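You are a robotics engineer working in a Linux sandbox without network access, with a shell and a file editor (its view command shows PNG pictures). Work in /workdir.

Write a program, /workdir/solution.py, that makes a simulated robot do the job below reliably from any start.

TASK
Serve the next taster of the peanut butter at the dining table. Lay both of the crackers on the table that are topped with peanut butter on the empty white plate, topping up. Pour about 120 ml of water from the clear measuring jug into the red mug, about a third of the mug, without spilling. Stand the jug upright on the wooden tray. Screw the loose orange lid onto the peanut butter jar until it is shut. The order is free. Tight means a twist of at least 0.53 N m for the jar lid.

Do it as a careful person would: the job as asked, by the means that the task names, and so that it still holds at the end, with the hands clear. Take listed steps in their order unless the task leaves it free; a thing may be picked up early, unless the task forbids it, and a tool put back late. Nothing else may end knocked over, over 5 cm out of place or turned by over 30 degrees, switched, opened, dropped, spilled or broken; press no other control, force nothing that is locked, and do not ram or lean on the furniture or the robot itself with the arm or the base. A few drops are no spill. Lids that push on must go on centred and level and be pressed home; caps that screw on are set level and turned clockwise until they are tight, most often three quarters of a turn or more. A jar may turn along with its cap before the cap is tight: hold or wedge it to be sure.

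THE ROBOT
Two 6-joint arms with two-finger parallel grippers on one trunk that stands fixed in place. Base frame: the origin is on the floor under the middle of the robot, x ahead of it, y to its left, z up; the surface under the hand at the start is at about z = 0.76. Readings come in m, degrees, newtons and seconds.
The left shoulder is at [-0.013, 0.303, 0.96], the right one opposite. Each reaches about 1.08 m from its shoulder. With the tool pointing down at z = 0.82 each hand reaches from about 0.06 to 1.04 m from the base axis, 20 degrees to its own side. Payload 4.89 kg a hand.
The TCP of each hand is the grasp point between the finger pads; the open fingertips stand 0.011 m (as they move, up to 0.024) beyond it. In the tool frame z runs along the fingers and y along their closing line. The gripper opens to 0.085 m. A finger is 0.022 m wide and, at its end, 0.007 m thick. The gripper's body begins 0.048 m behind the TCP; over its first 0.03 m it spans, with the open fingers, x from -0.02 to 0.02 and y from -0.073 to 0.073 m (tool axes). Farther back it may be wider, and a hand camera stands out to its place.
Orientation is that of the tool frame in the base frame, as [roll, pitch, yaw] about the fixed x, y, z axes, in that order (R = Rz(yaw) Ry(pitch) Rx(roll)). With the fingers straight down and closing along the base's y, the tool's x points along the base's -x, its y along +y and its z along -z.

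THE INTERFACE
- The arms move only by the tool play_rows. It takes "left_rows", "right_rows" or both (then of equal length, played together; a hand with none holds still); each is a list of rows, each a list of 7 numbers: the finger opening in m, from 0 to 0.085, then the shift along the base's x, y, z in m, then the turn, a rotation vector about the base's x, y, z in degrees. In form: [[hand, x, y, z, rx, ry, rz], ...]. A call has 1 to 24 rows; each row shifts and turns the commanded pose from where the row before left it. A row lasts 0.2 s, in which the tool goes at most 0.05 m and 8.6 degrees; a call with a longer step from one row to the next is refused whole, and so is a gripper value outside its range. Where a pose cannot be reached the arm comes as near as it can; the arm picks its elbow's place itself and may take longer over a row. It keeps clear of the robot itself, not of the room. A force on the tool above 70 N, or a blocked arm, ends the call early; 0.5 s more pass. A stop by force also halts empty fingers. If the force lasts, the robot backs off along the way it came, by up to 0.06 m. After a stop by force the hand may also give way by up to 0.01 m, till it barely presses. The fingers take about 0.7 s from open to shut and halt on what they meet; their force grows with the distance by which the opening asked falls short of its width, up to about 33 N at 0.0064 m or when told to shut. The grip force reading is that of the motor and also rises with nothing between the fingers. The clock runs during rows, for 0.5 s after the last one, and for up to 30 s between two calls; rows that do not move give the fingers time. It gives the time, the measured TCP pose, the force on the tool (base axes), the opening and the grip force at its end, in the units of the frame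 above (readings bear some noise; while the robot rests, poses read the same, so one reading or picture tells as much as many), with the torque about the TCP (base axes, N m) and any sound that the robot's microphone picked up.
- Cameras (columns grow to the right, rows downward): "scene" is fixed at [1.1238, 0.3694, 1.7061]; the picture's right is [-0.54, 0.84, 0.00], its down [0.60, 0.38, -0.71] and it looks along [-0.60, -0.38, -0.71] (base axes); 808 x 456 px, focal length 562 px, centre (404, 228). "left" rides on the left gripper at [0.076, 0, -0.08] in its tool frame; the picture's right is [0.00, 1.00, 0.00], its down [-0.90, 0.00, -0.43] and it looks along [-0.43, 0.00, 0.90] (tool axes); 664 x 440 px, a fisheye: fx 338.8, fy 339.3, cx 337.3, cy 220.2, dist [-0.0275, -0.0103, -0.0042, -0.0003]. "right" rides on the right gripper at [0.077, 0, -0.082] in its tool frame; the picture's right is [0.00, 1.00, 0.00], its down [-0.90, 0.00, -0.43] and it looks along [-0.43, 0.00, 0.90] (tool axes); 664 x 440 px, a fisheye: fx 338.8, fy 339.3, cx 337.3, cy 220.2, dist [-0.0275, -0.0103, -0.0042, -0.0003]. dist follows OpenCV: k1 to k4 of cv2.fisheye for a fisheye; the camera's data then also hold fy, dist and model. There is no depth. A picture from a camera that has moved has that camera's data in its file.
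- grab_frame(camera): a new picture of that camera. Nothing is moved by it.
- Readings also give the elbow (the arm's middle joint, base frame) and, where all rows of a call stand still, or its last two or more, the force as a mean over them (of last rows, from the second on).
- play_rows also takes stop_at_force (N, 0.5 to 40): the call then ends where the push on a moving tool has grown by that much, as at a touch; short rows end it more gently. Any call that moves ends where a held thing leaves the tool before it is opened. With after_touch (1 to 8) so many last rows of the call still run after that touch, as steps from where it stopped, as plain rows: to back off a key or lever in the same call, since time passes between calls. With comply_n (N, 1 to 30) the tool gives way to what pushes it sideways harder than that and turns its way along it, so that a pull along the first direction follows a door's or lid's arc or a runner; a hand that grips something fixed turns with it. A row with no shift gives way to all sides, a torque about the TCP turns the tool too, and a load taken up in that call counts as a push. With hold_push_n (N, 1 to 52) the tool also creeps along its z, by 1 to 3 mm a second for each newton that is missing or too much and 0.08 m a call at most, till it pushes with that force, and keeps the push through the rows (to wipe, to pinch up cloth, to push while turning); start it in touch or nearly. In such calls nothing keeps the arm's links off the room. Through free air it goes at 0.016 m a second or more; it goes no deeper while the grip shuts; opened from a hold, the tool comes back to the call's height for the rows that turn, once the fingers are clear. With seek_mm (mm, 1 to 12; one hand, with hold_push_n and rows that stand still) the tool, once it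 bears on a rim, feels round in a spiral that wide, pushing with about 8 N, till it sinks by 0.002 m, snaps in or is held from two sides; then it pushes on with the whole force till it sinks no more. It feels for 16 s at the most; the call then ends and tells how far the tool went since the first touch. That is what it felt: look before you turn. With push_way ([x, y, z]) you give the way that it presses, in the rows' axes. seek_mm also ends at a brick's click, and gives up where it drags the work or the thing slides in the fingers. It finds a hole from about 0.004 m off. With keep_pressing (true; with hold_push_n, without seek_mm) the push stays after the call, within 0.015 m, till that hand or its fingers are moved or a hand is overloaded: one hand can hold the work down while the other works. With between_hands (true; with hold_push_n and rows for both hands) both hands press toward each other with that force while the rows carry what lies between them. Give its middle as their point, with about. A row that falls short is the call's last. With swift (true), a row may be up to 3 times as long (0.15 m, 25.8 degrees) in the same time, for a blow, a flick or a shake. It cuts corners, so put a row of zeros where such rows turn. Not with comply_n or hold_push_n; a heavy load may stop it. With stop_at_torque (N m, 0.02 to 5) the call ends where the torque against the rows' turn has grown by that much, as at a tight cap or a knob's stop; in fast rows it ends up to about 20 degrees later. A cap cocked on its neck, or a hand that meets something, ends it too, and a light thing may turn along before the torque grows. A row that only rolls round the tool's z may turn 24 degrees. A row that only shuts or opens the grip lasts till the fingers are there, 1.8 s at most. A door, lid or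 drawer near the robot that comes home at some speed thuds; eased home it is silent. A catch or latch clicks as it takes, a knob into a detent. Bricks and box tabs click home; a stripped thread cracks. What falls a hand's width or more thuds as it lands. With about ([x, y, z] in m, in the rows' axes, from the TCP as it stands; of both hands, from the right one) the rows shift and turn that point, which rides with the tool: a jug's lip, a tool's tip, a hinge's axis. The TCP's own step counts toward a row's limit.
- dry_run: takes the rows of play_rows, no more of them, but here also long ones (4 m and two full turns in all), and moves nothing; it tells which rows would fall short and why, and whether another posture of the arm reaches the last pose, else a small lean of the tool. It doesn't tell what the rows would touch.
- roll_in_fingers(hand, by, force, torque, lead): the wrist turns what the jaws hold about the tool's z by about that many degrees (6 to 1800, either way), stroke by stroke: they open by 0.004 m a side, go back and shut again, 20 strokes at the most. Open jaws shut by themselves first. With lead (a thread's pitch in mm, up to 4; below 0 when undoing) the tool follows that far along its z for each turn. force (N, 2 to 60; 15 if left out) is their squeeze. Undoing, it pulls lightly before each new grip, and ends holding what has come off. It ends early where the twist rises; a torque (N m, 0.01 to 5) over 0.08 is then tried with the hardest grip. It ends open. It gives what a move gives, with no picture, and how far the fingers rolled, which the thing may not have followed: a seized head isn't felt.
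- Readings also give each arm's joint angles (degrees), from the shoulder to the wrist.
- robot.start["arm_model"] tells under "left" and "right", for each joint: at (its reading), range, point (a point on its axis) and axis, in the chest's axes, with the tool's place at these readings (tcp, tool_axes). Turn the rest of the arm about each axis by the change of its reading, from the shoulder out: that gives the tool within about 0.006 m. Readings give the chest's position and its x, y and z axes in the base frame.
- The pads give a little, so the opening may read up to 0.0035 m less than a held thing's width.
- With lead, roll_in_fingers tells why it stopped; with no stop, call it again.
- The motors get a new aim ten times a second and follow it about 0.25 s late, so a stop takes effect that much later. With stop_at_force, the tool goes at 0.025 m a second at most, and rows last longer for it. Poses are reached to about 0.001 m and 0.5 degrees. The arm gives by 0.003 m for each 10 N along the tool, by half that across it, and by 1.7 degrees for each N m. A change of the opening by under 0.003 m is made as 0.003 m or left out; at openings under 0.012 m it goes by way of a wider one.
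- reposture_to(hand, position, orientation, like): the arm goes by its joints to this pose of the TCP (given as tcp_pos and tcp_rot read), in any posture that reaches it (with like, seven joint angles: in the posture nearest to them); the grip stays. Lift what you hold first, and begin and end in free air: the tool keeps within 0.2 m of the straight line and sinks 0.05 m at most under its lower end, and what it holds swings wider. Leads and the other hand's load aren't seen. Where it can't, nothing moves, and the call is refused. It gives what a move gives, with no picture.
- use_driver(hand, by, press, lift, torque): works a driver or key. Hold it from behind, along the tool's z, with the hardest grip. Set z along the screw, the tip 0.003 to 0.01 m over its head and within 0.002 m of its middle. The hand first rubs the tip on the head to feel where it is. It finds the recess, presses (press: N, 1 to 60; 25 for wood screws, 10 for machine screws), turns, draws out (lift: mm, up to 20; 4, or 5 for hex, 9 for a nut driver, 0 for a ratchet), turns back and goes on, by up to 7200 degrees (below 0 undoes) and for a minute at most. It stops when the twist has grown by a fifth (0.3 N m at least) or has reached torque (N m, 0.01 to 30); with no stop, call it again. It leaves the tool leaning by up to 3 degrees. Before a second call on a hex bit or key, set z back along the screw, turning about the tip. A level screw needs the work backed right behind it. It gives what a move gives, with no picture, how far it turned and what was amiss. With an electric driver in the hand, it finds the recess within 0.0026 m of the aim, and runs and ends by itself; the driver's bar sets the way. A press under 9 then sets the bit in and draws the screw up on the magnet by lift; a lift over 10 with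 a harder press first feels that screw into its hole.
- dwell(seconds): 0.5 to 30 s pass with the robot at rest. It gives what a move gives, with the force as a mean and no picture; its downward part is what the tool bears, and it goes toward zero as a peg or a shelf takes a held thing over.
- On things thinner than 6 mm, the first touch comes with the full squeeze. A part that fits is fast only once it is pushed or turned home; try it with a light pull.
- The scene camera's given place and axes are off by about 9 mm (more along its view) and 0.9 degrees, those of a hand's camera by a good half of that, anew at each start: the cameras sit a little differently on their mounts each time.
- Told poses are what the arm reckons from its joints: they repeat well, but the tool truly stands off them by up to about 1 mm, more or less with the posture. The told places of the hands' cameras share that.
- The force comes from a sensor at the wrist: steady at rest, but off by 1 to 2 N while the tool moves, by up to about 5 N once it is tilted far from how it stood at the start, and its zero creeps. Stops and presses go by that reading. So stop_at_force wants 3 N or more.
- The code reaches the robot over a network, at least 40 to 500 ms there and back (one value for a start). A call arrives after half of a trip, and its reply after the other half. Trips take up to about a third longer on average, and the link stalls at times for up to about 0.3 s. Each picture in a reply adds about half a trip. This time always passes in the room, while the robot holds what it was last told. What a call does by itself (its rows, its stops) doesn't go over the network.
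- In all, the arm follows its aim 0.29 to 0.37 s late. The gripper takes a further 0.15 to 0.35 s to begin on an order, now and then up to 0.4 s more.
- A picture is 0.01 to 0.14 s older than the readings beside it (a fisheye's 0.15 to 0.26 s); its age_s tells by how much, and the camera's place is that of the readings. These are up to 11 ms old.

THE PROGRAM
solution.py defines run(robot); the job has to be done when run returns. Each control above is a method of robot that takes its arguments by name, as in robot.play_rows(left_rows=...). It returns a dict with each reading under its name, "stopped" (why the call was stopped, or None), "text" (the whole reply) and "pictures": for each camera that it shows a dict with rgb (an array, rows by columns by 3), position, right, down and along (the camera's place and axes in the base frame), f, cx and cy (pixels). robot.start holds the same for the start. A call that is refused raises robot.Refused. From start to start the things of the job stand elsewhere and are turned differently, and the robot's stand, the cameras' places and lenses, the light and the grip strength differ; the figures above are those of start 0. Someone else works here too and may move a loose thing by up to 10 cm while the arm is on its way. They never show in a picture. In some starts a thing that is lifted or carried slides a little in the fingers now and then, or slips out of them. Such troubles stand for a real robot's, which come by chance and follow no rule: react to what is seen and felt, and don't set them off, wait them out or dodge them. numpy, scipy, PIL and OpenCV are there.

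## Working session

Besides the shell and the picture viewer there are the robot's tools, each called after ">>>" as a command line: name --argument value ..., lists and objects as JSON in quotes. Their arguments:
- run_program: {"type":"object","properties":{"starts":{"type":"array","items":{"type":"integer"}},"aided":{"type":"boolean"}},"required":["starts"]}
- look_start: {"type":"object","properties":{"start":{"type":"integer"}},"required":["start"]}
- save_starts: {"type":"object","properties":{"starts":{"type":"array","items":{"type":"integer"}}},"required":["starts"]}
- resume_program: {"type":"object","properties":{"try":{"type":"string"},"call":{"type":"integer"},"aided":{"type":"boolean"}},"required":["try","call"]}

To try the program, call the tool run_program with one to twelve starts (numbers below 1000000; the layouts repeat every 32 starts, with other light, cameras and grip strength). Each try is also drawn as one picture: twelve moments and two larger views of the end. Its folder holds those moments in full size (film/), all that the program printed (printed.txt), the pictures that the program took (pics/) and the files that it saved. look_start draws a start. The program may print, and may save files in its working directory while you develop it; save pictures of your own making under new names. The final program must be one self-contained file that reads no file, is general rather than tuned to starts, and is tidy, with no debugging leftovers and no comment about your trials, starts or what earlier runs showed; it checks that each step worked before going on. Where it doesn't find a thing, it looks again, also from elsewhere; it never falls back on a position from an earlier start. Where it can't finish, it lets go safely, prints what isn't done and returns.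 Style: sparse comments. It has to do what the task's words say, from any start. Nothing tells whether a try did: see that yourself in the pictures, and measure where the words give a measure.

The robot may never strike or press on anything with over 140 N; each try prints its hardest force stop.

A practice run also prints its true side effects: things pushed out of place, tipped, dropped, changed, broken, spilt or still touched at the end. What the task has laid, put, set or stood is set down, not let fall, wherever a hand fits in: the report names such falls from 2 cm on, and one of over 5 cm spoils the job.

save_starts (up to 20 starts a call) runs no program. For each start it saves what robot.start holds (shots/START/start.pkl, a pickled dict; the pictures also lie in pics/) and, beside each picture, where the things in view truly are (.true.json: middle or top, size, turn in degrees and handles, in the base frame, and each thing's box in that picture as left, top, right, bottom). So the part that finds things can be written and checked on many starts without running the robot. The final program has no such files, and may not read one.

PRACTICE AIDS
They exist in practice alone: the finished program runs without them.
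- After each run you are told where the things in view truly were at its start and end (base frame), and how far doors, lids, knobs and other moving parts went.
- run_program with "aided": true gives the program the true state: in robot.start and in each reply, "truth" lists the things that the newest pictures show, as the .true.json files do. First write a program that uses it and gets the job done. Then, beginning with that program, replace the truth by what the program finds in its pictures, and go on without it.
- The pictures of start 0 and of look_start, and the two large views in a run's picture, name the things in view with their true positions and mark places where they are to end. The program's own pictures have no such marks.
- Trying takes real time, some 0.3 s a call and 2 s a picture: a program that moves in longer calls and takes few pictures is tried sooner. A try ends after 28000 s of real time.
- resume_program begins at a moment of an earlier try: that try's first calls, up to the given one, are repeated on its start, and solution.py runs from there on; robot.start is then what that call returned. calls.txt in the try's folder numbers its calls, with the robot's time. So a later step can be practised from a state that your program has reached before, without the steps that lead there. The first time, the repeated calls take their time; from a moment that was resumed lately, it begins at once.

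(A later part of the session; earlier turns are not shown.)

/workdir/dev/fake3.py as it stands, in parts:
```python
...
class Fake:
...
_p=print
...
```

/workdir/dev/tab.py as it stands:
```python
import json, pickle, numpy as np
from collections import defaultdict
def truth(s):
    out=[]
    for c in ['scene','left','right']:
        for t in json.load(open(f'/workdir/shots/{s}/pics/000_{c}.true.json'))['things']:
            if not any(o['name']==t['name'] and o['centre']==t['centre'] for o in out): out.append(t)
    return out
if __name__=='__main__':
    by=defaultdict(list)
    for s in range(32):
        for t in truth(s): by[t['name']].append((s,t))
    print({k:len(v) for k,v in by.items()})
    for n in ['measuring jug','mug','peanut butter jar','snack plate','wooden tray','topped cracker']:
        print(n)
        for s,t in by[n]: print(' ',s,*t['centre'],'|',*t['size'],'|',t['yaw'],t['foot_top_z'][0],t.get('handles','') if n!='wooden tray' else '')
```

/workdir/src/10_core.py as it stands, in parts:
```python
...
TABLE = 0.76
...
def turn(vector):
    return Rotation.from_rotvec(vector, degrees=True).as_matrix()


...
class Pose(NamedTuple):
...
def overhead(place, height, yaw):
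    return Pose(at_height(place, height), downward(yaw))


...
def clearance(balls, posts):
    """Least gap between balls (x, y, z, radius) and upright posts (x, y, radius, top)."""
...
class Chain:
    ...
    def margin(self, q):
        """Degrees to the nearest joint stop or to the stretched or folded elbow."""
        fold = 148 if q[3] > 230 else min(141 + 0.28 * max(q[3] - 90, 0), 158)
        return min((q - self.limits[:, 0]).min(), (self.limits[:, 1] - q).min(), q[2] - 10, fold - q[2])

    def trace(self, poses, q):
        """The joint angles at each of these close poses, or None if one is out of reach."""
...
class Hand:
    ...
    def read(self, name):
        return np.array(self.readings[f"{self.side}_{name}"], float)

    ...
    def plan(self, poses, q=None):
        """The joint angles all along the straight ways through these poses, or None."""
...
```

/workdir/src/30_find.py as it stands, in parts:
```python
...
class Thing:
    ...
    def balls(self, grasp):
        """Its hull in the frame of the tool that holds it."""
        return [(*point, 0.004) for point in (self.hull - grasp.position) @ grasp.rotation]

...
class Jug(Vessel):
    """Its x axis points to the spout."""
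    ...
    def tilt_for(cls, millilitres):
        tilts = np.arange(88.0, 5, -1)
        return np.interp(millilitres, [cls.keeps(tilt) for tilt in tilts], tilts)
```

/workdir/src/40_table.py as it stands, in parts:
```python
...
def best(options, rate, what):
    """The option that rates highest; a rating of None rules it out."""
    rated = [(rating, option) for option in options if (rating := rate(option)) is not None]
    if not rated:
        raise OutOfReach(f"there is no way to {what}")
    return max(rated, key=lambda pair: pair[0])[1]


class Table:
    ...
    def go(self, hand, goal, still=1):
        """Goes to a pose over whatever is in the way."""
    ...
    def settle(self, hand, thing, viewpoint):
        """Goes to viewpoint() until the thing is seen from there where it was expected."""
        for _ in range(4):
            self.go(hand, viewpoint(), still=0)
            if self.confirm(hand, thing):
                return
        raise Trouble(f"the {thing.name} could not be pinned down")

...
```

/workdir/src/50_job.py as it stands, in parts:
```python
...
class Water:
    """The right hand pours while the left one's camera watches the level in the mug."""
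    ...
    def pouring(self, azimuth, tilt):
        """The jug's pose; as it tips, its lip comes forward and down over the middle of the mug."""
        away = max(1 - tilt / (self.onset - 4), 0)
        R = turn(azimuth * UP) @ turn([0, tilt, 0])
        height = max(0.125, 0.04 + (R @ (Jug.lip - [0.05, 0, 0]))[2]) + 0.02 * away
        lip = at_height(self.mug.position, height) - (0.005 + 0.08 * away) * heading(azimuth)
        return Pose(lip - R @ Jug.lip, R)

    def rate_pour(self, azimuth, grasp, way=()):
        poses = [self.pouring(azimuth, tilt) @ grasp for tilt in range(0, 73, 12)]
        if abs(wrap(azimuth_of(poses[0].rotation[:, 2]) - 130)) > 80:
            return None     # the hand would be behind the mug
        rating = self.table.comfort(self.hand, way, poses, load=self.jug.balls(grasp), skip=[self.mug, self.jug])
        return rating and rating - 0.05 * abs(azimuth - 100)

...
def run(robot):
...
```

```bash
cd /workdir && cat src/20_view.py src/25_match.py; cat dev/rec.py; cat dev/w3.py
```

```text
# ---------------------------------------------------------------- cameras

class View:
    """A picture from a hand's fisheye, with the correction of its mount."""

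    def __init__(self, picture, mount):
        self.rgb = picture["rgb"]
        self.focal = np.array([picture["f"], picture["fy"]])
        self.centre = np.array([picture["cx"], picture["cy"]])
        self.dist = picture["dist"]
        axes = np.column_stack([picture[key] for key in ("right", "down", "along")])
        self.told = np.array(picture["position"], float), Rotation.from_matrix(axes).as_matrix()
        self.remount(mount)

    def remount(self, mount):
        self.position = self.told[0] + self.told[1] @ mount[:3]
        self.rotation = self.told[1] @ turn(mount[3:])

    @cached_property
    def log(self):
        return np.log(cv2.GaussianBlur(self.rgb.astype(np.float32), (0, 0), 0.6) + 6)

    @cached_property
    def tint(self):
        """Log brightness, red over green and green over blue, all against the white cloth."""
        sample = self.log[self.valid > 0][::7]
        grey = sample.mean(1)
        log = self.log - np.median(sample[grey >= np.percentile(grey, 70)], 0)
        return np.dstack([log.mean(2), log[..., 0] - log[..., 1], log[..., 1] - log[..., 2]])

    @cached_property
    def edges(self):
        """The structure tensor, in units of the picture's grain."""
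        du, dv = (cv2.Sobel(self.log, -1, *order) for order in ((1, 0), (0, 1)))
        tensor = cv2.GaussianBlur(np.dstack([(du * du).mean(2), (du * dv).mean(2), (dv * dv).mean(2)]), (0, 0), 0.8)
        return tensor / (2.25 * np.median((tensor[..., 0] + tensor[..., 2])[self.valid > 0]))

    @cached_property
    def soft(self):
        """This view with its edges evened out and blurred, so that a near miss still matches."""
        view = copy(self)
        view.edges = cv2.GaussianBlur(self.edges / (self.edges[..., :1] + self.edges[..., 2:] + 1), (0, 0), 2.5)
        return view

    @cached_property
    def valid(self):
        """The pixels that show neither the fingers nor the black corners."""
        v, u = np.indices(self.rgb.shape[:2])
        valid = (np.hypot(u - self.centre[0], v - self.centre[1]) < 335).astype(np.uint8)
        finger = np.array([[85, 255], [150, 255], [250, 335], [320, 440], [0, 440], [0, 385], [85, 385]])
        for side in (-1, 1):
            cv2.fillPoly(valid, [(finger * [side, 1] + [self.centre[0], 0]).astype(np.int32)], 0)
        return valid

    def bend(self, t):
        return t * np.polyval([*self.dist[::-1], 1], t * t)

    def project(self, points):
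        local = (points - self.position) @ self.rotation
        off = np.hypot(local[..., 0], local[..., 1]) + 1e-9
        angle = np.minimum(np.arctan2(off, local[..., 2]), 1.35)
        return local[..., :2] * (self.bend(angle) / off)[..., None] * self.focal + self.centre

    def sample(self, points, image=None):
        """The log colours (or the image's values) at points, and which of them are in sight."""
        uv = self.project(points).astype(np.float32)
        grid = uv if uv.ndim == 3 else uv.reshape(-1, uv.shape[-2], 2)
        values = cv2.remap(self.log if image is None else image, grid, None, cv2.INTER_LINEAR,
                           borderMode=cv2.BORDER_REPLICATE)
        seen = cv2.remap(self.valid, grid, None, cv2.INTER_NEAREST) > 0
        return values.reshape(uv.shape[:-1] + values.shape[2:]), seen.reshape(uv.shape[:-1])


class Grid:
    """A level raster over a box (x0, x1, y0, y1); rows run along x."""

    def __init__(self, box, cell):
        self.corner, self.cell = np.array([box[0], box[2]]), cell
        self.x, self.y = np.meshgrid(np.arange(box[0], box[1], cell), np.arange(box[2], box[3], cell),
                                     indexing="ij")

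    def points(self, height):
        return np.stack([self.x, self.y, np.full_like(self.x, TABLE + height)], -1)

    def place(self, index):
        return self.corner + np.asarray(index) * self.cell


def cloth_matches(views, grid, reach):
    """Camera rays toward the same bits of the cloth's print, for each pair of views."""
    half, maps, matches = 16, [], []
    for view in views:
        colour, seen = view.sample(grid.points(0))
        grey = colour.mean(2)
        pale = (grey > np.percentile(grey[seen], 80) - 0.6) & (np.ptp(colour, axis=2) < 0.45)
        usable = (cv2.blur(pale.astype(np.float32), (61, 61)) > 0.55) & ndimage.binary_erosion(seen, iterations=half + 6)
        maps.append((cv2.GaussianBlur(grey, (0, 0), 1) - cv2.GaussianBlur(grey, (0, 0), 6), usable))

    def apex(a, b, c):
        return 0.5 * (a - c) / (a - 2 * b + c - 1e-9)

    def ray(view, index):
        return (at_height(grid.place(index), 0) - view.position) @ view.rotation

    wide = half + reach
    for i, (first, first_usable) in enumerate(maps):
        for j, (second, second_usable) in enumerate(maps[:i]):
            mask = np.zeros(first.shape, np.uint8)
            mask[wide:-wide, wide:-wide] = (first_usable & second_usable)[wide:-wide, wide:-wide]
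            corners = cv2.goodFeaturesToTrack(np.clip(first, -0.15, 0.15), 120, 0.01, 14, mask=mask, blockSize=13)
            for c, r in [] if corners is None else corners.reshape(-1, 2).astype(int):
                score = cv2.matchTemplate(second[r - wide:r + wide + 1, c - wide:c + wide + 1],
                                          first[r - half:r + half + 1, c - half:c + half + 1], cv2.TM_CCOEFF_NORMED)
                y, x = np.unravel_index(score.argmax(), score.shape)
                if score[y, x] > 0.85 and min(x, y) > 0 and max(x, y) < 2 * reach:
                    there = (r + y - reach + apex(*score[y - 1:y + 2, x]), c + x - reach + apex(*score[y, x - 1:x + 2]))
                    matches.append((i, j, ray(views[i], (r, c)), ray(views[j], there)))
    return matches


def calibrate(views, box):
    """The mount correction (shift, turn) with which all views agree about the cloth."""
    grid, scale = Grid(box, 0.001), np.array([1e-3] * 3 + [1] * 3)
    places, axes = (np.array([view.told[k] for view in views]) for k in (0, 1))
    mount = np.zeros(6)

    def hits(x, which, rays):
        eye = places[which] + axes[which] @ (x[:3] * 1e-3)
        way = np.einsum("nij,nj->ni", axes[which], rays @ turn(x[3:]).T)
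        return eye[:, :2] + way[:, :2] * (TABLE - eye[:, 2:]) / way[:, 2:]

    for reach, widths in ((26, (8, 4, 2, 1, 0.5)), (4, (0.5, 0.4, 0.4))):
        matches = cloth_matches(views, grid, reach)
        if len(matches) < 20:
            raise Trouble("too little of the cloth was seen to check the camera")
        i, j, first, second = (np.array(part) for part in zip(*matches))

        def misses(x):
            return 1e3 * (hits(x, i, first) - hits(x, j, second))

        x = mount / scale
        for width in widths:
            weight = 1 / np.hypot(width, np.linalg.norm(misses(x), axis=1, keepdims=True))
            x = least_squares(lambda x: np.r_[(misses(x) * weight).ravel(), x / [8, 8, 8, 1, 1, 1]], x).x
        mount = x * scale
        for view in views:
            view.remount(mount)
    return mount


# ---------------------------------------------------------------- matching

def quadratic(tensor, a, b):
    return (tensor[..., 0] * a[..., 0] * b[..., 0] + tensor[..., 2] * a[..., 1] * b[..., 1]
            + tensor[..., 1] * (a[..., 0] * b[..., 1] + a[..., 1] * b[..., 0]))


def circle(radius, height, span=360):
    return radius * heading(np.arange(-span / 2, span / 2 + 1, 5)) + height * UP


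def polygon(corners, height, closed=True):
    corners = np.array(corners + corners[:closed], float)
    steps = np.linspace(0, len(corners) - 1, 12 * (len(corners) - 1) + 1)
    return np.column_stack([np.interp(steps, range(len(corners)), c) for c in corners.T] + [0 * steps + height])


def rectangle(length, width, height):
    return polygon([(a * length / 2, b * width / 2) for a, b in ((1, 1), (-1, 1), (-1, -1), (1, -1))], height)


class Outline:
    """The edges of a thing in its own frame, given as level paths."""

    def __init__(self, *paths):
        self.points = np.vstack([(path[1:] + path[:-1]) / 2 for path in paths])
        tangents = np.vstack([np.diff(path, axis=0) for path in paths])
        self.tangents = tangents / np.linalg.norm(tangents, axis=1, keepdims=True)

    def match(self, views, position, rotation):
        """How well edges run along the outline, up to 1; poses may come stacked."""
        turned = np.swapaxes(rotation, -1, -2)
        points = self.points @ turned + np.asarray(position)[..., None, :]
        total, count = 0.0, 0.0
        for view in views:
            tensor, seen = view.sample(points, view.edges)
            way = view.project(points + 1e-3 * self.tangents @ turned) - view.project(points)
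            energy = tensor[..., 0] + tensor[..., 2]
            across = energy - 2 * quadratic(tensor, way, way) / ((way * way).sum(-1) + 1e-9)
            total, count = total + (seen * across / (energy + 1)).sum(-1), count + seen.sum(-1)
        return total / np.maximum(count, 0.6 * len(self.points))


def climb(score, start, steps):
    """The nearby maximum of score."""
    simplex = np.vstack([np.zeros(len(steps)), np.eye(len(steps))])
    best = minimize(lambda x: -score(start + x * steps), simplex[0], method="Nelder-Mead",
                    options=dict(initial_simplex=simplex, xatol=0.03, fatol=1e-3))
    return start + best.x * steps


def summit(score, bounds, crowd=25, rounds=50):
    """The maximum within bounds of a score that takes many arguments at once, as columns."""
    return differential_evolution(lambda x: -score(x), bounds, popsize=crowd, maxiter=rounds, tol=0, polish=False,
                                  seed=0, vectorized=True, updating="deferred").x


def ramp(value, low, high):
    return np.clip((value - low) / (high - low), 0, 1)


def tan(tint):
    return ramp(tint[..., 2], 0.2, 0.4) * ramp(tint[..., 1], 0.1, 0.2) * ramp(tint[..., 1], 0.9, 0.7)


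def red(tint):
    return ramp(tint[..., 1] - tint[..., 2], 0.3, 0.6)


def black(tint):
    return ramp(tint[..., 0], -1.0, -1.4) * ramp(tint[..., 1], 0.25, 0.15)


class Overlay:
    """Several views laid over each other on a level grid, at any height."""

    def __init__(self, views, box, cell=0.002):
        self.views, self.grid, self.fields = views, Grid(box, cell), {}

    def mean(self, height, layer, measure):
        points, total, count = self.grid.points(height), 0.0, 0.25
        for view in self.views:
            values, seen = view.sample(points, getattr(view, layer))
            offset = view.position - points
            seen &= offset[..., 2] > 0.7 * np.hypot(offset[..., 0], offset[..., 1])
            total, count = total + seen * measure(values, view), count + seen
        return total / count

    def field(self, height):
        """The direction of the edges as a doubled angle."""
        def direction(tensor, view):
            a, b = np.gradient(view.project(self.grid.points(height)).astype(np.float32), axis=(0, 1))
            xx, xy, yy = quadratic(tensor, a, a), quadratic(tensor, a, b), quadratic(tensor, b, b)
            return (xx - yy + 2j * xy) / (xx + yy + (a * a + b * b).sum(-1) / 2 + 1e-9)

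        if height not in self.fields:
            self.fields[height] = self.mean(height, "edges", direction)
        return self.fields[height]

    def spread(self, image, kernel):
        return cv2.filter2D(image.astype(np.float32), -1, kernel.astype(np.float32), borderType=cv2.BORDER_CONSTANT)

    def edges(self, path, yaw=0.0):
        """For each place, how well edges follow this path laid around it."""
        outline = Outline(path @ turn(yaw * UP).T)
        cells = np.rint(outline.points[:, :2] / self.grid.cell).astype(int)
        reach = np.abs(cells).max()
        kernel = np.zeros((2 * reach + 1,) * 2, complex)
        np.add.at(kernel, tuple((cells + reach).T), -(outline.tangents @ [1, 1j, 0]) ** 2 / len(cells))
        field = self.field(path[0, 2])
        return self.spread(field.real, kernel.real) + self.spread(field.imag, kernel.imag)

    def share(self, colour, height, outer, inner=0.0):
        """For each place, how much of the disc or ring around it has this colour."""
        reach = int(outer / self.grid.cell)
        radius = np.hypot(*np.indices((2 * reach + 1,) * 2) - reach) * self.grid.cell
        kernel = (inner <= radius) & (radius <= outer)
        return self.spread(self.mean(height, "tint", lambda tint, _: colour(tint)), kernel / kernel.sum())

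    def peaks(self, score, count, gap):
        score, found = score.copy(), []
        for _ in range(count):
            index = np.unravel_index(score.argmax(), score.shape)
            place = at_height(self.grid.place(index), 0)
            found.append((float(score[index]), place))
            score[np.hypot(self.grid.x - place[0], self.grid.y - place[1]) < gap] = -9
        return found


# ---- dev recorder
import pickle as _pk, sys as _sys, traceback as _tb
_LOG=[]; TRUTH=[]
class _Rec:
    def __init__(s,robot): s._r=robot; s.start=robot.start; s.Refused=robot.Refused; s.last=robot.start; s.n=0; s._t(robot.start)
    now=[]
    def _t(s,r):
        for t in r.get('truth') or []:
            if 'centre' not in t: continue
            same=[o for o in TRUTH if o['name']==t['name']]
            if t['name'] in('mug','topped cracker','peanut butter dollop','teaspoon'): same=[o for o in same if apart(o['centre'],t['centre'])<.03]
            for o in same: TRUTH.remove(o)
            TRUTH.append(t)
        s.now=TRUTH
    def __getattr__(s,name):
        f=getattr(s._r,name)
        def call(**k):
            r=f(**k); s._t(r); s.n+=1
            fr=_sys._getframe(1); st=[]
            while fr and fr.f_code.co_name!='run': st.append(fr.f_code.co_name); fr=fr.f_back
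            e=dict(call=name,n=s.n,stack=st[::-1],truth=r.get('truth'),opt={a:b for a,b in k.items() if 'rows' not in a},tag=getattr(s,'_tag',''))
            if name=='grab_frame':
                p=dict(r['pictures'][k['camera']]); p['png']=cv2.imencode('.png',p.pop('rgb'))[1]; e['pic']=p
            else: s.last=r
            e['state']={a:b for a,b in s.last.items() if a not in('pictures','arm_model','truth','text')}
            _LOG.append(e); return r
        return call
    _tag=''
_print=print; _F=open('log.txt','w'); _RB=[]
def print(*a,**k):
    t=_RB[0].last.get('clock',0) if _RB else 0
    a=[round(float(x),4) if isinstance(x,float) else x for x in a]
    _print(f'{_RB[0].n if _RB else 0:4d} {t:6.1f}',*a,file=_F,flush=True)
    if str(a[0]).startswith(('Trouble','Not done','served')): _print(_RB[0].n,*a)
_NM={'cracker':'topped cracker','lid':'jar lid','jar':'peanut butter jar','plate':'snack plate','red mug':'mug','jug':'measuring jug','tray':'wooden tray','cruet stand':'pine cone'}
def _err(th):
    T=[t for t in _RB[0].now if t['name']==_NM[th.name]]
    if not T: return ''
    ax=lambda t:np.array(t['centre'])-{'mug':.019,'measuring jug':.015}.get(t['name'],0)*heading(t['yaw'])
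    t=min(T,key=lambda t:apart(ax(t),th.position)); e=((th.position-ax(t))[:2]*1e3).round(1)
    return f'err {e} '+(f'{wrap(th.yaw-t["yaw"]-180*(th.name=="jug"),th.period):.1f}' if th.period else '')+(' BIG' if np.hypot(*e)>6 else '')
def _hook(cls,name,after):
    f=getattr(cls,name)
    def g(s,*a,**k):
        pre=getattr(a[0],'grasp',None) if a else None
        r=f(s,*a,**k); after(s,a,r,pre); return r
    setattr(cls,name,g)
if 'Table' in globals():
    _hook(Table,'update',lambda s,a,r,p:print('update',a[0].name,a[0].position[:2],'off',r,'rating',round(a[0].rating,2),_err(a[0])))
    _hook(Table,'explore',lambda s,a,r,p:[print('seek',t.name,t.position[:2],round(t.rating,2),_err(t)) for t in s.things])
    _hook(Table,'survey',lambda s,a,r,p:print('mount',a[0].side,a[0].mount*[1e3,1e3,1e3,1,1,1]))
    _hook(Table,'seize',lambda s,a,r,p:print('took',a[1].name,a[0].side,'yaw',round(a[0].yaw),'lean',round(np.linalg.norm(swing_and_yaw(a[0].pose.rotation)[0])),'w',a[0].width,'h',a[0].pose.height))
    _hook(Table,'gauge',lambda s,a,r,p:print('gauge',a[1].name,r,a[1].level,round(a[1].step,2),_err(a[1])))
    _hook(Table,'check_hold',lambda s,a,r,p:a[0].grasp is p or print('hold',a[0].load.name,a[0].side,((a[0].grasp.inverse@p).position*1e3).round(1),turn_vector((a[0].grasp.inverse@p).rotation).round(1)))
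    _hook(Cracker,'study',lambda s,a,r,p:print('study',r,s.pose.position,'tilt',round(s.tilt),'yaw',round(s.yaw%90),'rating',round(s.rating,2),[(t['centre'],t['yaw']%90,t['tilt']) for t in _LOG[-1]['truth'] or [] if t['name']=='topped cracker' and apart(t['centre'],s.position)<.05]))
    _hook(Hand,'feel',lambda s,a,r,p:print('feel',s.load and s.load.name,r,'h',s.pose.height,'foot',s.load and (s.pose@s.grasp.inverse).height))
_run=run
def run(robot):
    np.set_printoptions(precision=4,suppress=True,linewidth=170)
    _RB.append(_Rec(robot))
    try: _run(_RB[0])
    except Exception: _tb.print_exc(file=_sys.stdout)
    finally: print('end'); _pk.dump(dict(log=_LOG,model=robot.start.get('arm_model')),open('log.pkl','wb'))


# water only; the jug is taken with a deliberate misfit that the program is not told about
_sz=Table.seize
def seize(self,hand,thing,grasp):
    _sz(self,hand,thing,grasp)
    if thing.name=='jug':
        rng=np.random.default_rng(int(hand.readings['clock']*10)); s=rng.choice([-1,1],3)
        c=np.array([-.015,0,.0725]); R=turn([10*s[0],4*s[1],0])
        hand.grasp=Pose(c-R@c+[0,.004*s[2],0],R)@hand.grasp; print('served misfit',s)
Table.seize=seize
def run(robot):
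    table = Table(robot)
    table.explore()
    attempt(table,'water',Water(table).do,robot.Refused)
```

```bash
cd /workdir && for r in 028_start3 028_start11; do echo == $r; cut -c1-170 runs/$r/log.txt | grep -v "seek\|mount"; done
```

```text
== 028_start3
  43   89.0 update jug [ 0.3727 -0.1411] off 0.0015 rating 0.57 err [-1.4  0.1] 1.0
  56  116.5 gauge jug 420.6845 0.0578 0.44 err [-0.8  0.8] 1.0
  60  126.6 update jug [ 0.3757 -0.1436] off 0.0041 rating 0.51 err [ 1.6 -2.5] -2.1
  70  148.6 served misfit [-1 -1 -1]
  70  148.6 took jug right yaw 171 lean 70 w 0.0101 h 0.1331
  73  152.8 update red mug [0.3326 0.1663] off 0.0012 rating 0.69 err [-2.8 -0.4] 
  77  162.0 update red mug [0.3344 0.1671] off 0.0019 rating 0.69 err [-1.1  0.4] 
  85  172.2 hold jug right [-9.1  0.   1.9] [-1.7 -9.3 -6.4]
  89  177.4 hold jug right [0.4 0.  3.3] [0.  2.9 1.1]
  91  180.4 meter 54.896 37.5262 0.3641 0.0 0.0101
  94  183.2 meter 55.6458 43.3424 0.7759 2.0772 0.0101
  97  186.0 meter 56.2671 51.7 0.8632 2.531 0.0101
 100  188.8 meter 56.796 61.805 0.6511 3.2969 0.0101
 101  188.8 hold jug right [-0.8  0.   2.9] [-0.3  4.3  0.7]
 103  192.3 meter 57.7734 81.4049 0.7373 4.7151 0.0101
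 106  195.2 meter 58.0734 90.0221 0.821 4.4089 0.0101
 109  198.0 meter 58.3734 96.0887 0.7872 2.5761 0.0101
 112  201.1 meter 58.6734 102.1839 0.7849 2.0613 0.0101
 115  203.9 meter 58.9734 106.555 0.8169 1.774 0.0101
 118  206.8 meter 59.2734 109.1847 0.7246 1.2282 0.0101
 121  209.6 meter 59.5734 116.223 0.7228 1.6961 0.0095
 124  212.6 meter 59.5734 123.2988 0.5969 2.4335 0.0095
 129  223.2 served 118.872
 132  228.1 update tray [0.3492 0.415 ] off 0.0007 rating 0.71 err [ 0.2 -2. ] -0.4
 139  242.6 hold jug right [4.4 0.  0.8] [  1.9 -14.7  -1.5]
 142  252.9 feel jug True h 0.1145 foot 0.0082
 148  261.4 end
== 028_start11
  43   91.1 update jug [ 0.3855 -0.3198] off 0.0007 rating 0.53 err [ 0.7 -1.5] -0.5
  55  113.4 gauge jug 408.2133 0.0563 0.56 err [ 0.3 -1.7] -0.5
  58  120.4 update jug [ 0.3855 -0.3184] off 0.0016 rating 0.52 err [ 0.7 -0.1] 0.6
  69  147.8 served misfit [-1  1  1]
  69  147.8 took jug right yaw -99 lean 70 w 0.0095 h 0.1331
  72  152.1 update red mug [0.4136 0.136 ] off 0.0041 rating 0.66 err [0.6 2.8] 
  72  152.1 Trouble: there is no way to pour
  78  168.7 feel jug True h 0.1168 foot 0.0064
  86  186.0 update jug [ 0.3751 -0.352 ] off 0.0055 rating 0.5 err [0.5 0.6] 0.9
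  96  210.3 served misfit [-1  1  1]
  96  210.3 took jug right yaw -135 lean 70 w 0.0101 h 0.1339
  99  214.6 update red mug [0.4143 0.1354] off 0.0009 rating 0.67 err [1.3 2.2] 
  99  214.6 Trouble: there is no way to pour
 105  229.0 feel jug True h 0.1167 foot 0.0064
 113  245.9 update jug [ 0.3801 -0.347 ] off 0.0037 rating 0.44 err [0.3 1.3] 1.6
 123  270.0 served misfit [-1  1 -1]
 123  270.0 took jug right yaw -138 lean 70 w 0.0095 h 0.1332
 126  274.3 update red mug [0.4144 0.1353] off 0.0001 rating 0.67 err [1.4 2.1] 
 126  274.3 Trouble: there is no way to pour
 132  288.9 feel jug True h 0.1169 foot 0.0059
 140  305.7 update jug [ 0.3717 -0.3533] off 0.0092 rating 0.5 err [0.3 0.1] 0.2
 150  329.7 served misfit [1 1 1]
 150  329.7 took jug right yaw -147 lean 70 w 0.0095 h 0.1332
 153  334.0 update red mug [0.4143 0.1355] off 0.0002 rating 0.67 err [1.4 2.3] 
 161  359.1 update red mug [0.4113 0.1341] off 0.0033 rating 0.72 err [-1.6  0.9] 
 165  363.3 hold jug right [ 6.   0.  -3.9] [ -1.7 -12.5  -3.3]
 175  377.7 meter 55.4083 35.0421 0.4043 0.0 0.0095
 178  380.8 meter 56.1807 47.5141 0.3475 4.0232 0.0095
 181  383.9 meter 56.6933 53.3784 0.4445 2.9575 0.0095
 184  386.9 meter 57.1914 65.1917 0.3698 2.898 0.0095
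 187  390.0 meter 57.5843 88.294 0.2664 5.7239 0.0095
 190  393.0 meter 57.8843 89.1578 0.2054 3.9289 0.0095
 193  396.0 meter 58.1843 82.264 0.3546 0.0 0.0095
 196  399.0 meter 58.5101 90.0221 0.3431 0.1441 0.0095
 199  402.1 meter 58.8101 90.0221 0.2917 0.9614 0.0095
 202  405.1 meter 59.1101 103.9306 0.3185 2.2801 0.0095
 205  408.2 meter 59.4101 107.431 0.2444 2.8539 0.0095
 208  411.3 meter 59.7101 115.3412 0.4588 1.8404 0.0095
 211  414.4 meter 59.7101 121.5263 0.4976 2.2734 0.0095
 216  425.3 served 114.4599
 219  432.2 update tray [0.423  0.4358] off 0.0012 rating 0.69 err [-0.   0.8] 0.3
 226  446.9 hold jug right [-0.6  0.   3.3] [ 0.   3.6 -0.7]
 228  455.2 feel jug True h 0.1115 foot 0.0065
 234  463.9 end
```

```bash
cd /workdir && for r in 028_start12 028_start15; do echo == $r; cut -c1-170 runs/$r/log.txt | grep -v "seek\|mount"; done; cat dev/fake3.py | head -120
```

```text
== 028_start12
  43   92.6 update jug [ 0.4868 -0.1333] off 0.004 rating 0.46 err [-2.2  1.7] -0.7
  56  121.3 gauge jug 408.2133 0.0563 0.59 err [-0.4 -1. ] 0.0
  60  131.8 update jug [ 0.49   -0.1347] off 0.0019 rating 0.49 err [1.  0.3] 1.0
  70  162.9 feel None True h 0.1164 foot None
  75  170.5 update jug [ 0.4918 -0.1324] off 0.0029 rating 0.44 err [1.1 0.7] -0.2
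  85  193.6 served misfit [-1 -1 -1]
  85  193.6 took jug right yaw 150 lean 70 w 0.0095 h 0.1335
  88  198.0 update red mug [0.4422 0.053 ] off 0.0008 rating 0.68 err [-1.1  2.1] 
  95  215.2 update red mug [0.4438 0.0525] off 0.0017 rating 0.73 err [0.5 1.6] 
  99  219.5 hold jug right [-9.9  0.   4.1] [ 0.5 10.2  5. ]
 103  226.4 hold jug right [-1.4 -0.   1.7] [ 3.6 -0.1  1.4]
 109  234.8 meter 55.4083 36.6976 0.5404 0.0 0.0095
 112  238.0 meter 56.1656 71.9929 0.6037 11.0298 0.0095
 115  241.2 meter 56.4656 96.0887 0.5913 9.2799 0.0095
 118  244.3 meter 56.4656 101.3114 0.5734 4.6537 0.0095
 121  247.5 meter 56.7656 104.8048 0.602 1.3835 0.0095
 124  250.7 meter 57.0656 109.1847 0.6722 1.2302 0.0095
 127  253.9 meter 57.3656 120.641 0.6564 2.4744 0.0095
 132  264.8 served 117.1054
 135  270.5 update tray [0.4182 0.3908] off 0.0003 rating 0.62 err [0.2 0.8] -0.7
 143  290.6 feel jug True h 0.1189 foot 0.0079
 149  299.6 end
== 028_start15
  43  102.2 update jug [ 0.3794 -0.2255] off 0.0022 rating 0.54 err [-1.7  0.5] -0.0
  52  121.4 gauge jug 412.365 0.0568 0.63 err [-1.3  0.5] -0.4
  55  127.7 update jug [ 0.3821 -0.2284] off 0.0038 rating 0.52 err [ 1.1 -2.4] 0.4
  65  154.2 served misfit [-1  1 -1]
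  65  154.2 took jug right yaw -176 lean 70 w 0.0096 h 0.1334
  68  159.0 update red mug [0.4462 0.1128] off 0.0019 rating 0.7 err [-0.6 -0.5] 
  68  159.0 Trouble: there is no way to pour
  74  175.1 feel jug True h 0.1172 foot 0.0067
  81  191.2 update jug [ 0.2912 -0.2293] off 0.0089 rating 0.43 err [ 0.8 -1.4] 1.1
  91  216.8 served misfit [-1  1  1]
  91  216.8 took jug right yaw 175 lean 70 w 0.0096 h 0.1332
  94  221.5 update red mug [0.4458 0.1122] off 0.0006 rating 0.69 err [-1.  -1.1] 
  94  221.5 Trouble: there is no way to pour
 100  237.7 feel jug True h 0.1166 foot 0.0063
 107  253.5 update jug [ 0.2951 -0.226 ] off 0.0067 rating 0.39 err [-1.6  0.6] -0.8
 117  279.2 served misfit [1 1 1]
 117  279.2 took jug right yaw 166 lean 70 w 0.0096 h 0.1335
 120  284.1 update red mug [0.446  0.1125] off 0.0003 rating 0.7 err [-0.8 -0.8] 
 127  306.7 update red mug [0.4454 0.1126] off 0.0006 rating 0.74 err [-1.4 -0.7] 
 131  311.8 hold jug right [ 4.9  0.  -1.3] [-2.6 -9.8 -3.1]
 141  329.0 meter 55.2371 34.2152 0.2168 0.0 0.0096
 144  332.8 meter 56.017 38.3554 0.352 1.0895 0.0096
 147  336.7 meter 56.7196 40.0154 0.4496 0.7533 0.0096
 150  340.6 meter 57.4193 55.0591 0.3946 2.1415 0.0096
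 153  344.5 meter 57.9318 55.0591 0.3636 1.9287 0.0096
 156  348.2 meter 58.4521 69.4381 0.3315 1.892 0.0096
 159  352.2 meter 58.8429 82.264 0.5395 3.5331 0.0096
 162  356.1 meter 59.1429 94.3525 0.5638 3.1537 0.0096
 165  359.9 meter 59.4429 103.0569 0.526 2.7004 0.0096
 168  363.9 meter 59.7429 104.8048 0.5528 1.34 0.0096
 171  367.6 meter 60.0429 104.8048 0.5712 0.227 0.0096
 174  371.4 meter 60.3429 110.0625 0.5463 0.701 0.0096
 177  375.3 meter 60.6429 119.7562 0.5046 1.9417 0.0096
 182  387.4 served 120.641
 185  394.8 update tray [0.4053 0.4451] off 0.0018 rating 0.71 err [-1.7  1.1] -0.3
 194  421.0 feel jug True h 0.1127 foot 0.0076
 200  430.5 end
# kinematic stand-in with truth-based finders: fake3.py N... [-v] [-m]
import sys,os,pickle,glob,time,traceback; os.chdir('/workdir'); sys.path.insert(0,'dev')
from tab import truth
for f in sorted(glob.glob('src/*.py')): exec(compile(open(f).read(),f,'exec'))
np.set_printoptions(precision=3,suppress=True,linewidth=170)
class Obj:
    def __init__(s,kind,c,yaw): s.kind=kind; s.pose=standing(c,yaw); s.by=None
class Fake:
    class Refused(Exception): pass
    def __init__(s,n):
        s.start=pickle.load(open(f'shots/{n}/start.pkl','rb')); s.st=dict(s.start); s.t=0; s.calls=0; s.pics=0
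        s.arm={h:Chain(s.start['arm_model'][h],np.array([0,0,.96])) for h in('left','right')}; s.q={h:s.arm[h].rest.copy() for h in s.arm}
        s.w={h:OPEN for h in s.arm}; s.O=[]; s.screwed=0; s.mug=0; s.hold={}; s.note=[]; s.arms=(9,); s.tilt=0; s.low=(9,); s.faults=0
        T=truth(n); rng=s.rng=np.random.default_rng(n+int(os.environ.get('SEED',0)))
        g=lambda nm:[t for t in T if t['name']==nm and not(nm=='mug' and t['centre'][0]>.6)]
        for K,nm in((Cracker,'topped cracker'),(Jar,'peanut butter jar'),(Plate,'snack plate'),(Mug,'mug'),(Jug,'measuring jug'),(Tray,'wooden tray')):
            for t in g(nm): s.O.append(Obj(K,np.array(t['centre'])-{Mug:.019,Jug:.015}.get(K,0)*heading(t['yaw']),t['yaw']+180*(K is Jug)))
        s.O.append(Obj(Lid,np.array(g('snack plate')[0]['centre'])+[-.021,-.176,0],0)); s.O[-1].pose=s.O[-1].pose
        s.O.append(Obj(Cruet,np.array(g('mini pumpkin')[0]['centre'])+[.239,.019,0],0)); s.up=False
        if '-m' in sys.argv:
            for _ in range(200):
                o=s.O[rng.integers(len(s.O)-1)]; p=o.pose.position+rng.uniform(.05,.1)*heading(rng.uniform(0,360)); rad=lambda k:{Tray:.15,Mug:.05}.get(k,k.radius)
                if p[0]>.2+rad(o.kind) and p[1]>s.O[-1].pose.position[1]+.13 and all(apart(p,a.pose.position)>rad(a.kind)+rad(o.kind)+.01 for a in s.O if a is not o): o.pose=Pose(p,o.pose.rotation); print('moved',o.kind.name,p); break
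        s.jar0=[o for o in s.O if o.kind is Jar][0].pose
    def floor(s,o):
        for a in s.O:
            if a.kind in(Plate,Tray) and apart(a.pose.position,o.pose.position)<.08: return a.kind.floor
            if o.kind is Lid and a.kind is Jar and apart(a.pose.position,o.pose.position)<.01: return .084
        return 0
    def play_rows(s,**k):
        s.calls+=1; why=None; slip=None
        h='left' if 'left_rows' in k else 'right'; moving=any(any(r[1:]) for r in k[h+'_rows'])
        if '-s' in sys.argv and moving and s.faults<4:
            held=[o for o in s.O if o.by==h and o.kind is not Jug and o.pose.height>s.floor(o)+.004]; where=[f.name for f in traceback.extract_stack()[4:-2]][-5:-1]
            if held and s.rng.random()<.06:
                o=held[0]; s.faults+=1; print('> slip',o.kind.name,h,*where); o.by=None; s.hold[h]=None; s.w[h]=k[h+'_rows'][0][0]
                for _ in range(99):
                    p=o.pose.position+(s.rng.normal(0,.04,3) if o.kind is Lid else 0)
                    if o.kind is not Lid or all(apart(p,a.pose.position)>a.kind.radius+.04 for a in s.O if a is not o): break
                o.pose=standing(p,azimuth_of(o.pose.rotation[:,0])); s.st[h+'_grip_width']=s.w[h]
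                if o.kind is Lid: s.up=s.rng.random()<.5
                return dict(s.st,stopped='the held thing left the tool')
            if s.rng.random()<.008:
                s.faults+=1; print('> block',h,*where); return dict(s.st,stopped='blocked')
        for h in s.arm:
            if h+'_rows' not in k: continue
            p,R=s.arm[h].forward(s.q[h])[:2]; assert 1<=len(k[h+'_rows'])<=24
            for r in k[h+'_rows']:
                assert np.linalg.norm(r[1:4])<=.05 and np.linalg.norm(r[4:])<=8.6 and 0<=r[0]<=.085,r
                p=p+r[1:4]; R=turn(r[4:])@R; q=s.arm[h].inverse((p,R),s.q[h]); s.t+=max(.2,np.linalg.norm(r[1:4])/.025 if 'stop_at_force' in k else 0)
                assert q is not None and s.arm[h].margin(q)>0,(h,p,q,s.q[h]); s.q[h]=q; tool=Pose(p,R)
                near=[o for o in s.O if hasattr(o.kind,'span') and np.linalg.norm((o.pose@Pose(np.array({Jug:[-.088,0,.11],Jar:[0,0,.06]}.get(o.kind,[0,0,.01])),np.eye(3))).position-p)<(.045 if o.kind is Jar else .025)]
                span=lambda o:.048 if o.kind is Jug and R[2,2]<-.9 else o.kind.span
                near.sort(key=lambda o:o.kind is not Lid)
                if s.screwed>250 and h=='right': near=[o for o in near if o.kind is not Lid]
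                if s.w[h] in(.072,.053,.048,.0705,.01) and s.hold.get(h): near=[s.hold[h]]
                if near and r[0]<span(near[0]) and (s.hold.get(h) or (not moving and r[0]<s.w[h])):
                    o=near[0]
                    if s.hold.get(h) is not o:
                        if o.kind is Lid and o.by: o.pose=o.pose@Pose(.018*UP,turn([180,0,0])); s.up=True
                        o.by=h; o.g=tool.inverse@o.pose; s.hold[h]=o
                        if o.kind is Jug: s.note.append(('A' if span(o)>.02 else 'E'+'-+'[int(o.g.rotation[2,1]>0)])+h[0]+str(round(azimuth_of(R[:,2]))))
                        if o.kind is Jug and span(o)<.02: o.g=Jug.hanging(o.g.inverse).inverse
                    s.w[h]=span(o)
                else:
                    if s.hold.get(h) and s.hold[h].kind is Jug: s.note.append('>'+str(round(azimuth_of(R[:,2]))))
                    s.w[h]=r[0]; s.hold[h]=None
                    for o in s.O:
                        if o.by==h: o.by=None
                held=[o for o in s.O if o.by==h]
                for o in held:
                    o.pose=tool@o.g
                    if o.kind is Lid and s.floor(o)>.05 and h=='left' and o.pose.height<.09:
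                        s.screwed-=r[6]
                        if 'stop_at_torque' in k and s.screwed>260: why='torque grew by the amount asked'
                    if 'stop_at_force' in k and o.pose.height<=s.floor(o) and r[3]<0: why='force changed by as much as was asked'
                if not held and 'stop_at_force' in k and tool.height<.0155 and r[3]<0: why='force changed by as much as was asked'
                posts=STAND+[P for o in s.O if not o.by and (apart(o.pose.position,p)>.115 or o.kind is Cruet) and o.kind not in(Tray,) for P in o.kind(o.pose.position).posts]
                gap=clearance(s.arm[h].balls(q,s.w[h]),posts)
                if gap<s.low[0]: s.low=(float(round(gap,3)),h,p.round(2),[f.name for f in traceback.extract_stack()[4:-2]][-4:])
                oh='left' if h=='right' else 'right'; g2=separation(s.arm[h].balls(q,s.w[h]),np.vstack([s.arm[oh].balls(s.q[oh],s.w[oh]),s.arm[oh].upper_balls(s.q[oh])]))
                if g2<s.arms[0] and not {"hand_over","screw","seat_lid","let_go"}&{f.name for f in traceback.extract_stack()}: s.arms=(float(round(g2,3)),h,[f.name for f in traceback.extract_stack()[4:-2]][-5:-1])
                for o in held:
                    if o.kind is Jug and (tl:=np.degrees(np.arccos(min(1,o.pose.rotation[2,2]))))>s.tilt:
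                        s.tilt=tl; s.az=round(azimuth_of(o.pose.rotation[:,2])); s.mug=max(0,(tl-Jug.tilt_for(410))*22)
                if why: break
            s.st[h+'_tcp_pos']=list(p.round(4)); s.st[h+'_tcp_rot']=list(Rotation.from_matrix(R).as_euler('xyz',degrees=True)); s.st[h+'_joint angles']=list(np.insert(q,2,0)); s.t+=.9; s.st['clock']=s.t
            s.st[h+'_force']=[0,0,-3.5*bool(s.hold.get(h))]; s.st[h+'_grip_width']=s.w[h]; s.st[h+'_moment']=[0,0,max(0,s.screwed-259)*.2*(s.w['left']<.08)]
            if '-v' in sys.argv: print(h,p.round(3),q.round(0),[f.name for f in traceback.extract_stack()[4:-2]][-4:])
        return dict(s.st,stopped=why)
    def dwell(s,seconds): s.t+=seconds; s.calls+=1; s.st['clock']=s.t; return {**s.st,'left_mean force':[0,0,0],'right_mean force':[0,0,0]}
def _find(cls,views,box,count=1,away_from=(),doubt=1):
    out=[]
    for o in F.O:
        p=o.pose.position
        if issubclass(cls,o.kind) and box[0]<=p[0]<=box[1] and box[2]<=p[1]<=box[3] and all(apart(p,a)>.03 for a in away_from):
            t=cls(at_height(p,0),.6); t.yaw=azimuth_of(o.pose.rotation[:,0])%cls.period if cls.period else 0
            if cls is Lid: t.top_up=F.up
            out.append(t)
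    return out[:count]
def _look(h,steady=False): F.pics+=1; h.wait(); return None
Thing.find=classmethod(_find); Thing.fit=lambda s,v:s; Hand.look=_look; calibrate=lambda v,b:np.zeros(6); Table.check_hold=lambda s,h,*o,**k:None; Thing.stands_in=lambda s,v,r,h=0:any(isinstance(s,o.kind) and apart(o.pose.position,s.position)<r for o in F.O)
Outline.match=lambda *a:.6; Cracker.study=lambda s,v:True
def _water(s,v):
    s.level=s.step=0
    if isinstance(s,Jug): return 410
    return F.mug or None
Vessel.water=_water
_p=print
def print(*a,**k):
    if '-v' in sys.argv or str(a[0]).startswith(('Trouble','Not','moved','>')): _p(*a,**k)
_wp=Water.watch_pose
def wp(s):
    r=_wp(s); d=r.position+.076*r.rotation[:,0]-s.mug.position; F.note.append(f'w{azimuth_of(d):.0f}'); return r
Water.watch_pose=wp
for n in [int(a) for a in sys.argv[1:] if a[0]!='-']:
    F=Fake(n); t0=time.time()
    try: run(F)
    except Exception: print('> EXC',traceback.format_exc().splitlines()[-1],[f.name for f in traceback.extract_tb(sys.exc_info()[2])][-4:])
    jar=[o for o in F.O if o.kind is Jar][0].pose
```

```bash
cd /workdir && cat > dev/p1.py <<'EOF'
# why are rolled grasps ruled out for the pour
import sys; ARGS=sys.argv[1:]; sys.argv=['x']
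exec(open('/workdir/dev/fake3.py').read().split("for n in [int")[0])
class Stop(Exception): pass
def pour(s):
    table,hand=s.table,s.hand; s.onset=Jug.tilt_for(410); g0=hand.grasp
    table.settle(s.eye, s.mug, lambda: overhead((max(s.mug.position[0], 0.36), s.mug.position[1] + 0.13), 0.37, 120))
    az=best(range(45, 211, 15), lambda a: s.rate_pour(a, g0), "pour")
    out=[]
    table.go(hand, s.pouring(az, 0) @ hand.grasp, still=0)
    for roll in(-15,-10,0,10,15):
        g=g0@Pose(np.zeros(3),turn([0,roll,0]))
        poses=[s.pouring(az,t)@g for t in range(0,67,6)]
        lead=hand.plan([poses[0]]); ang=lead and hand.chain.trace(poses,lead[-1])
        if not ang: out.append(f'{roll}: unreach'); continue
        gap=table.gap(hand,ang,load=s.jug.balls(g),skip=[s.mug,s.jug,]); 
        gm=clearance(np.vstack([hand.chain.balls(q,hand.opening) for q in ang]),[(*s.mug.position[:2],.04,TABLE+.095)])
        low=min((hand.chain.balls(q,hand.opening)[:,2]-hand.chain.balls(q,hand.opening)[:,3]).min() for q in ang)-TABLE
        out.append(f'{roll}: m{min(hand.chain.margin(q) for q in ang):.0f} g{gap*1e3:.0f} low{low*1e3:.0f}')
    _p(n,F.note,'az',az,'mug',s.mug.position[:2].round(2),' | '.join(out))
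    raise Stop
Water.pour=pour
for n in map(int,ARGS):
    F=Fake(n)
    try: run(F)
    except Stop: pass
EOF
(python3 dev/p1.py $(seq 0 15) > out/p1a.txt 2>&1 &  python3 dev/p1.py $(seq 16 31) > out/p1b.txt 2>&1; wait); cat out/p1a.txt out/p1b.txt
```

```text
0 ['E-r148'] az 165 mug [0.27 0.13] -15: m17 g44 low149 | -10: m16 g44 low150 | 0: m15 g44 low107 | 10: m9 g43 low53 | 15: unreach
1 ['E+r-95'] az 105 mug [0.35 0.08] -15: m42 g54 low149 | -10: m41 g74 low150 | 0: m41 g107 low151 | 10: m43 g126 low142 | 15: m44 g112 low132
2 ['E-r149'] az 195 mug [0.28 0.03] -15: m21 g50 low149 | -10: m23 g50 low150 | 0: m26 g50 low147 | 10: m31 g50 low120 | 15: m34 g50 low106
3 ['E+r172'] az 90 mug [0.34 0.17] -15: m33 g88 low149 | -10: m35 g94 low150 | 0: m39 g111 low151 | 10: m44 g116 low142 | 15: m47 g112 low132
4 ['Al16', '>76', 'E+r166'] az 105 mug [0.29 0.06] -15: m41 g19 low149 | -10: m43 g36 low150 | 0: m47 g75 low151 | 10: m51 g90 low142 | 15: m53 g90 low132
5 ['E-r-169'] az 180 mug [0.36 0.13] -15: m37 g11 low149 | -10: m38 g11 low150 | 0: m30 g11 low125 | 10: m22 g11 low62 | 15: m9 g11 low31
6 ['E-r-153'] az 195 mug [0.32 0.01] -15: m23 g95 low149 | -10: m25 g95 low150 | 0: m28 g95 low151 | 10: m32 g95 low142 | 15: m30 g95 low132
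7 ['E+r-93'] az 90 mug [0.34 0.13] -15: m40 g91 low149 | -10: m41 g98 low150 | 0: m45 g115 low151 | 10: m49 g124 low142 | 15: m51 g114 low132
8 ['E-r-178'] az 165 mug [0.44 0.22] -15: m31 g29 low149 | -10: m28 g29 low150 | 0: m19 g29 low104 | 10: m7 g29 low52 | 15: unreach
9 ['E-r-122'] az 180 mug [0.25 0.1 ] -15: m13 g47 low149 | -10: m13 g47 low150 | 0: m14 g47 low124 | 10: m18 g47 low62 | 15: m8 g21 low31
10 ['E-r101'] az 210 mug [0.26 0.08] -15: m31 g61 low149 | -10: m33 g72 low150 | 0: m36 g72 low151 | 10: m39 g72 low142 | 15: m38 g72 low132
11 ['E-r-99'] az 165 mug [0.41 0.13] -15: m38 g51 low149 | -10: m35 g52 low150 | 0: m26 g51 low110 | 10: m11 g34 low54 | 15: m2 g8 low28
12 ['Ar-90', '>-120', 'E-r150'] az 180 mug [0.44 0.05] -15: m38 g40 low149 | -10: m39 g40 low150 | 0: m43 g40 low135 | 10: m42 g27 low84 | 15: m23 g-9 low41
13 ['E-r-70'] az 195 mug [0.32 0.11] -15: m36 g48 low149 | -10: m37 g48 low150 | 0: m41 g48 low137 | 10: m46 g48 low97 | 15: m32 g30 low50
14 ['E+r-179'] az 60 mug [0.41 0.21] -15: m25 g107 low149 | -10: m26 g108 low150 | 0: m29 g108 low151 | 10: m33 g108 low142 | 15: m35 g108 low132
15 ['E-r-176'] az 165 mug [0.45 0.11] -15: m41 g41 low149 | -10: m38 g41 low150 | 0: m28 g40 low112 | 10: m13 g36 low55 | 15: m3 g9 low29
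16 ['E-r139'] az 195 mug [ 0.42 -0.01] -15: m34 g44 low149 | -10: m35 g44 low150 | 0: m38 g44 low151 | 10: m39 g44 low142 | 15: m36 g44 low132
17 ['E-r109'] az 180 mug [0.34 0.16] -15: m40 g83 low149 | -10: m40 g83 low150 | 0: m32 g83 low119 | 10: m18 g38 low58 | 15: m6 g10 low30
18 ['E-r-166'] az 195 mug [0.31 0.05] -15: m27 g45 low149 | -10: m29 g45 low150 | 0: m32 g45 low145 | 10: m38 g45 low115 | 15: m41 g45 low97
19 ['E+r-88'] az 105 mug [0.33 0.01] -15: m43 g40 low149 | -10: m46 g60 low150 | 0: m51 g97 low151 | 10: m55 g111 low142 | 15: m56 g111 low132
20 ['E-r174'] az 195 mug [ 0.33 -0.02] -15: m20 g63 low149 | -10: m22 g63 low150 | 0: m25 g63 low151 | 10: m25 g63 low142 | 15: m20 g63 low132
21 ['E-r179'] az 180 mug [0.29 0.17] -15: m37 g53 low149 | -10: m37 g53 low150 | 0: m29 g53 low115 | 10: m15 g39 low57 | 15: m4 g9 low29
22 ['E-r146'] az 195 mug [0.33 0.05] -15: m30 g54 low149 | -10: m31 g54 low150 | 0: m35 g54 low145 | 10: m40 g54 low115 | 15: m44 g54 low97
23 ['E-r-172'] az 165 mug [0.38 0.15] -15: m35 g44 low149 | -10: m32 g44 low150 | 0: m23 g44 low107 | 10: m9 g44 low53 | 15: unreach
24 ['E+r-133'] az 105 mug [0.39 0.05] -15: m40 g60 low149 | -10: m39 g62 low150 | 0: m39 g62 low151 | 10: m40 g62 low142 | 15: m41 g62 low132
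25 ['E+r105'] az 75 mug [0.41 0.17] -15: m27 g91 low149 | -10: m30 g91 low150 | 0: m36 g91 low151 | 10: m43 g91 low142 | 15: m47 g91 low132
26 ['E-r120'] az 195 mug [0.29 0.04] -15: m23 g52 low149 | -10: m25 g52 low150 | 0: m28 g52 low145 | 10: m33 g52 low115 | 15: m37 g52 low97
27 ['E-r-179'] az 180 mug [0.36 0.11] -15: m35 g48 low149 | -10: m36 g48 low150 | 0: m28 g48 low129 | 10: m25 g47 low65 | 15: m10 g12 low32
28 ['E+r169'] az 75 mug [0.45 0.09] -15: m37 g103 low149 | -10: m39 g105 low150 | 0: m43 g105 low151 | 10: m48 g105 low142 | 15: m50 g105 low132
29 ['E+r-167'] az 90 mug [0.45 0.07] -15: m30 g51 low149 | -10: m30 g51 low150 | 0: m32 g51 low151 | 10: m35 g51 low142 | 15: m37 g51 low132
30 ['E-r156'] az 180 mug [0.44 0.04] -15: m36 g40 low149 | -10: m38 g40 low150 | 0: m41 g40 low136 | 10: m45 g15 low88 | 15: m26 g-19 low44
31 ['E-r-143'] az 180 mug [0.37 0.18] -15: m46 g39 low149 | -10: m44 g39 low150 | 0: m34 g39 low119 | 10: m17 g38 low58 | 15: m6 g10 low30
```

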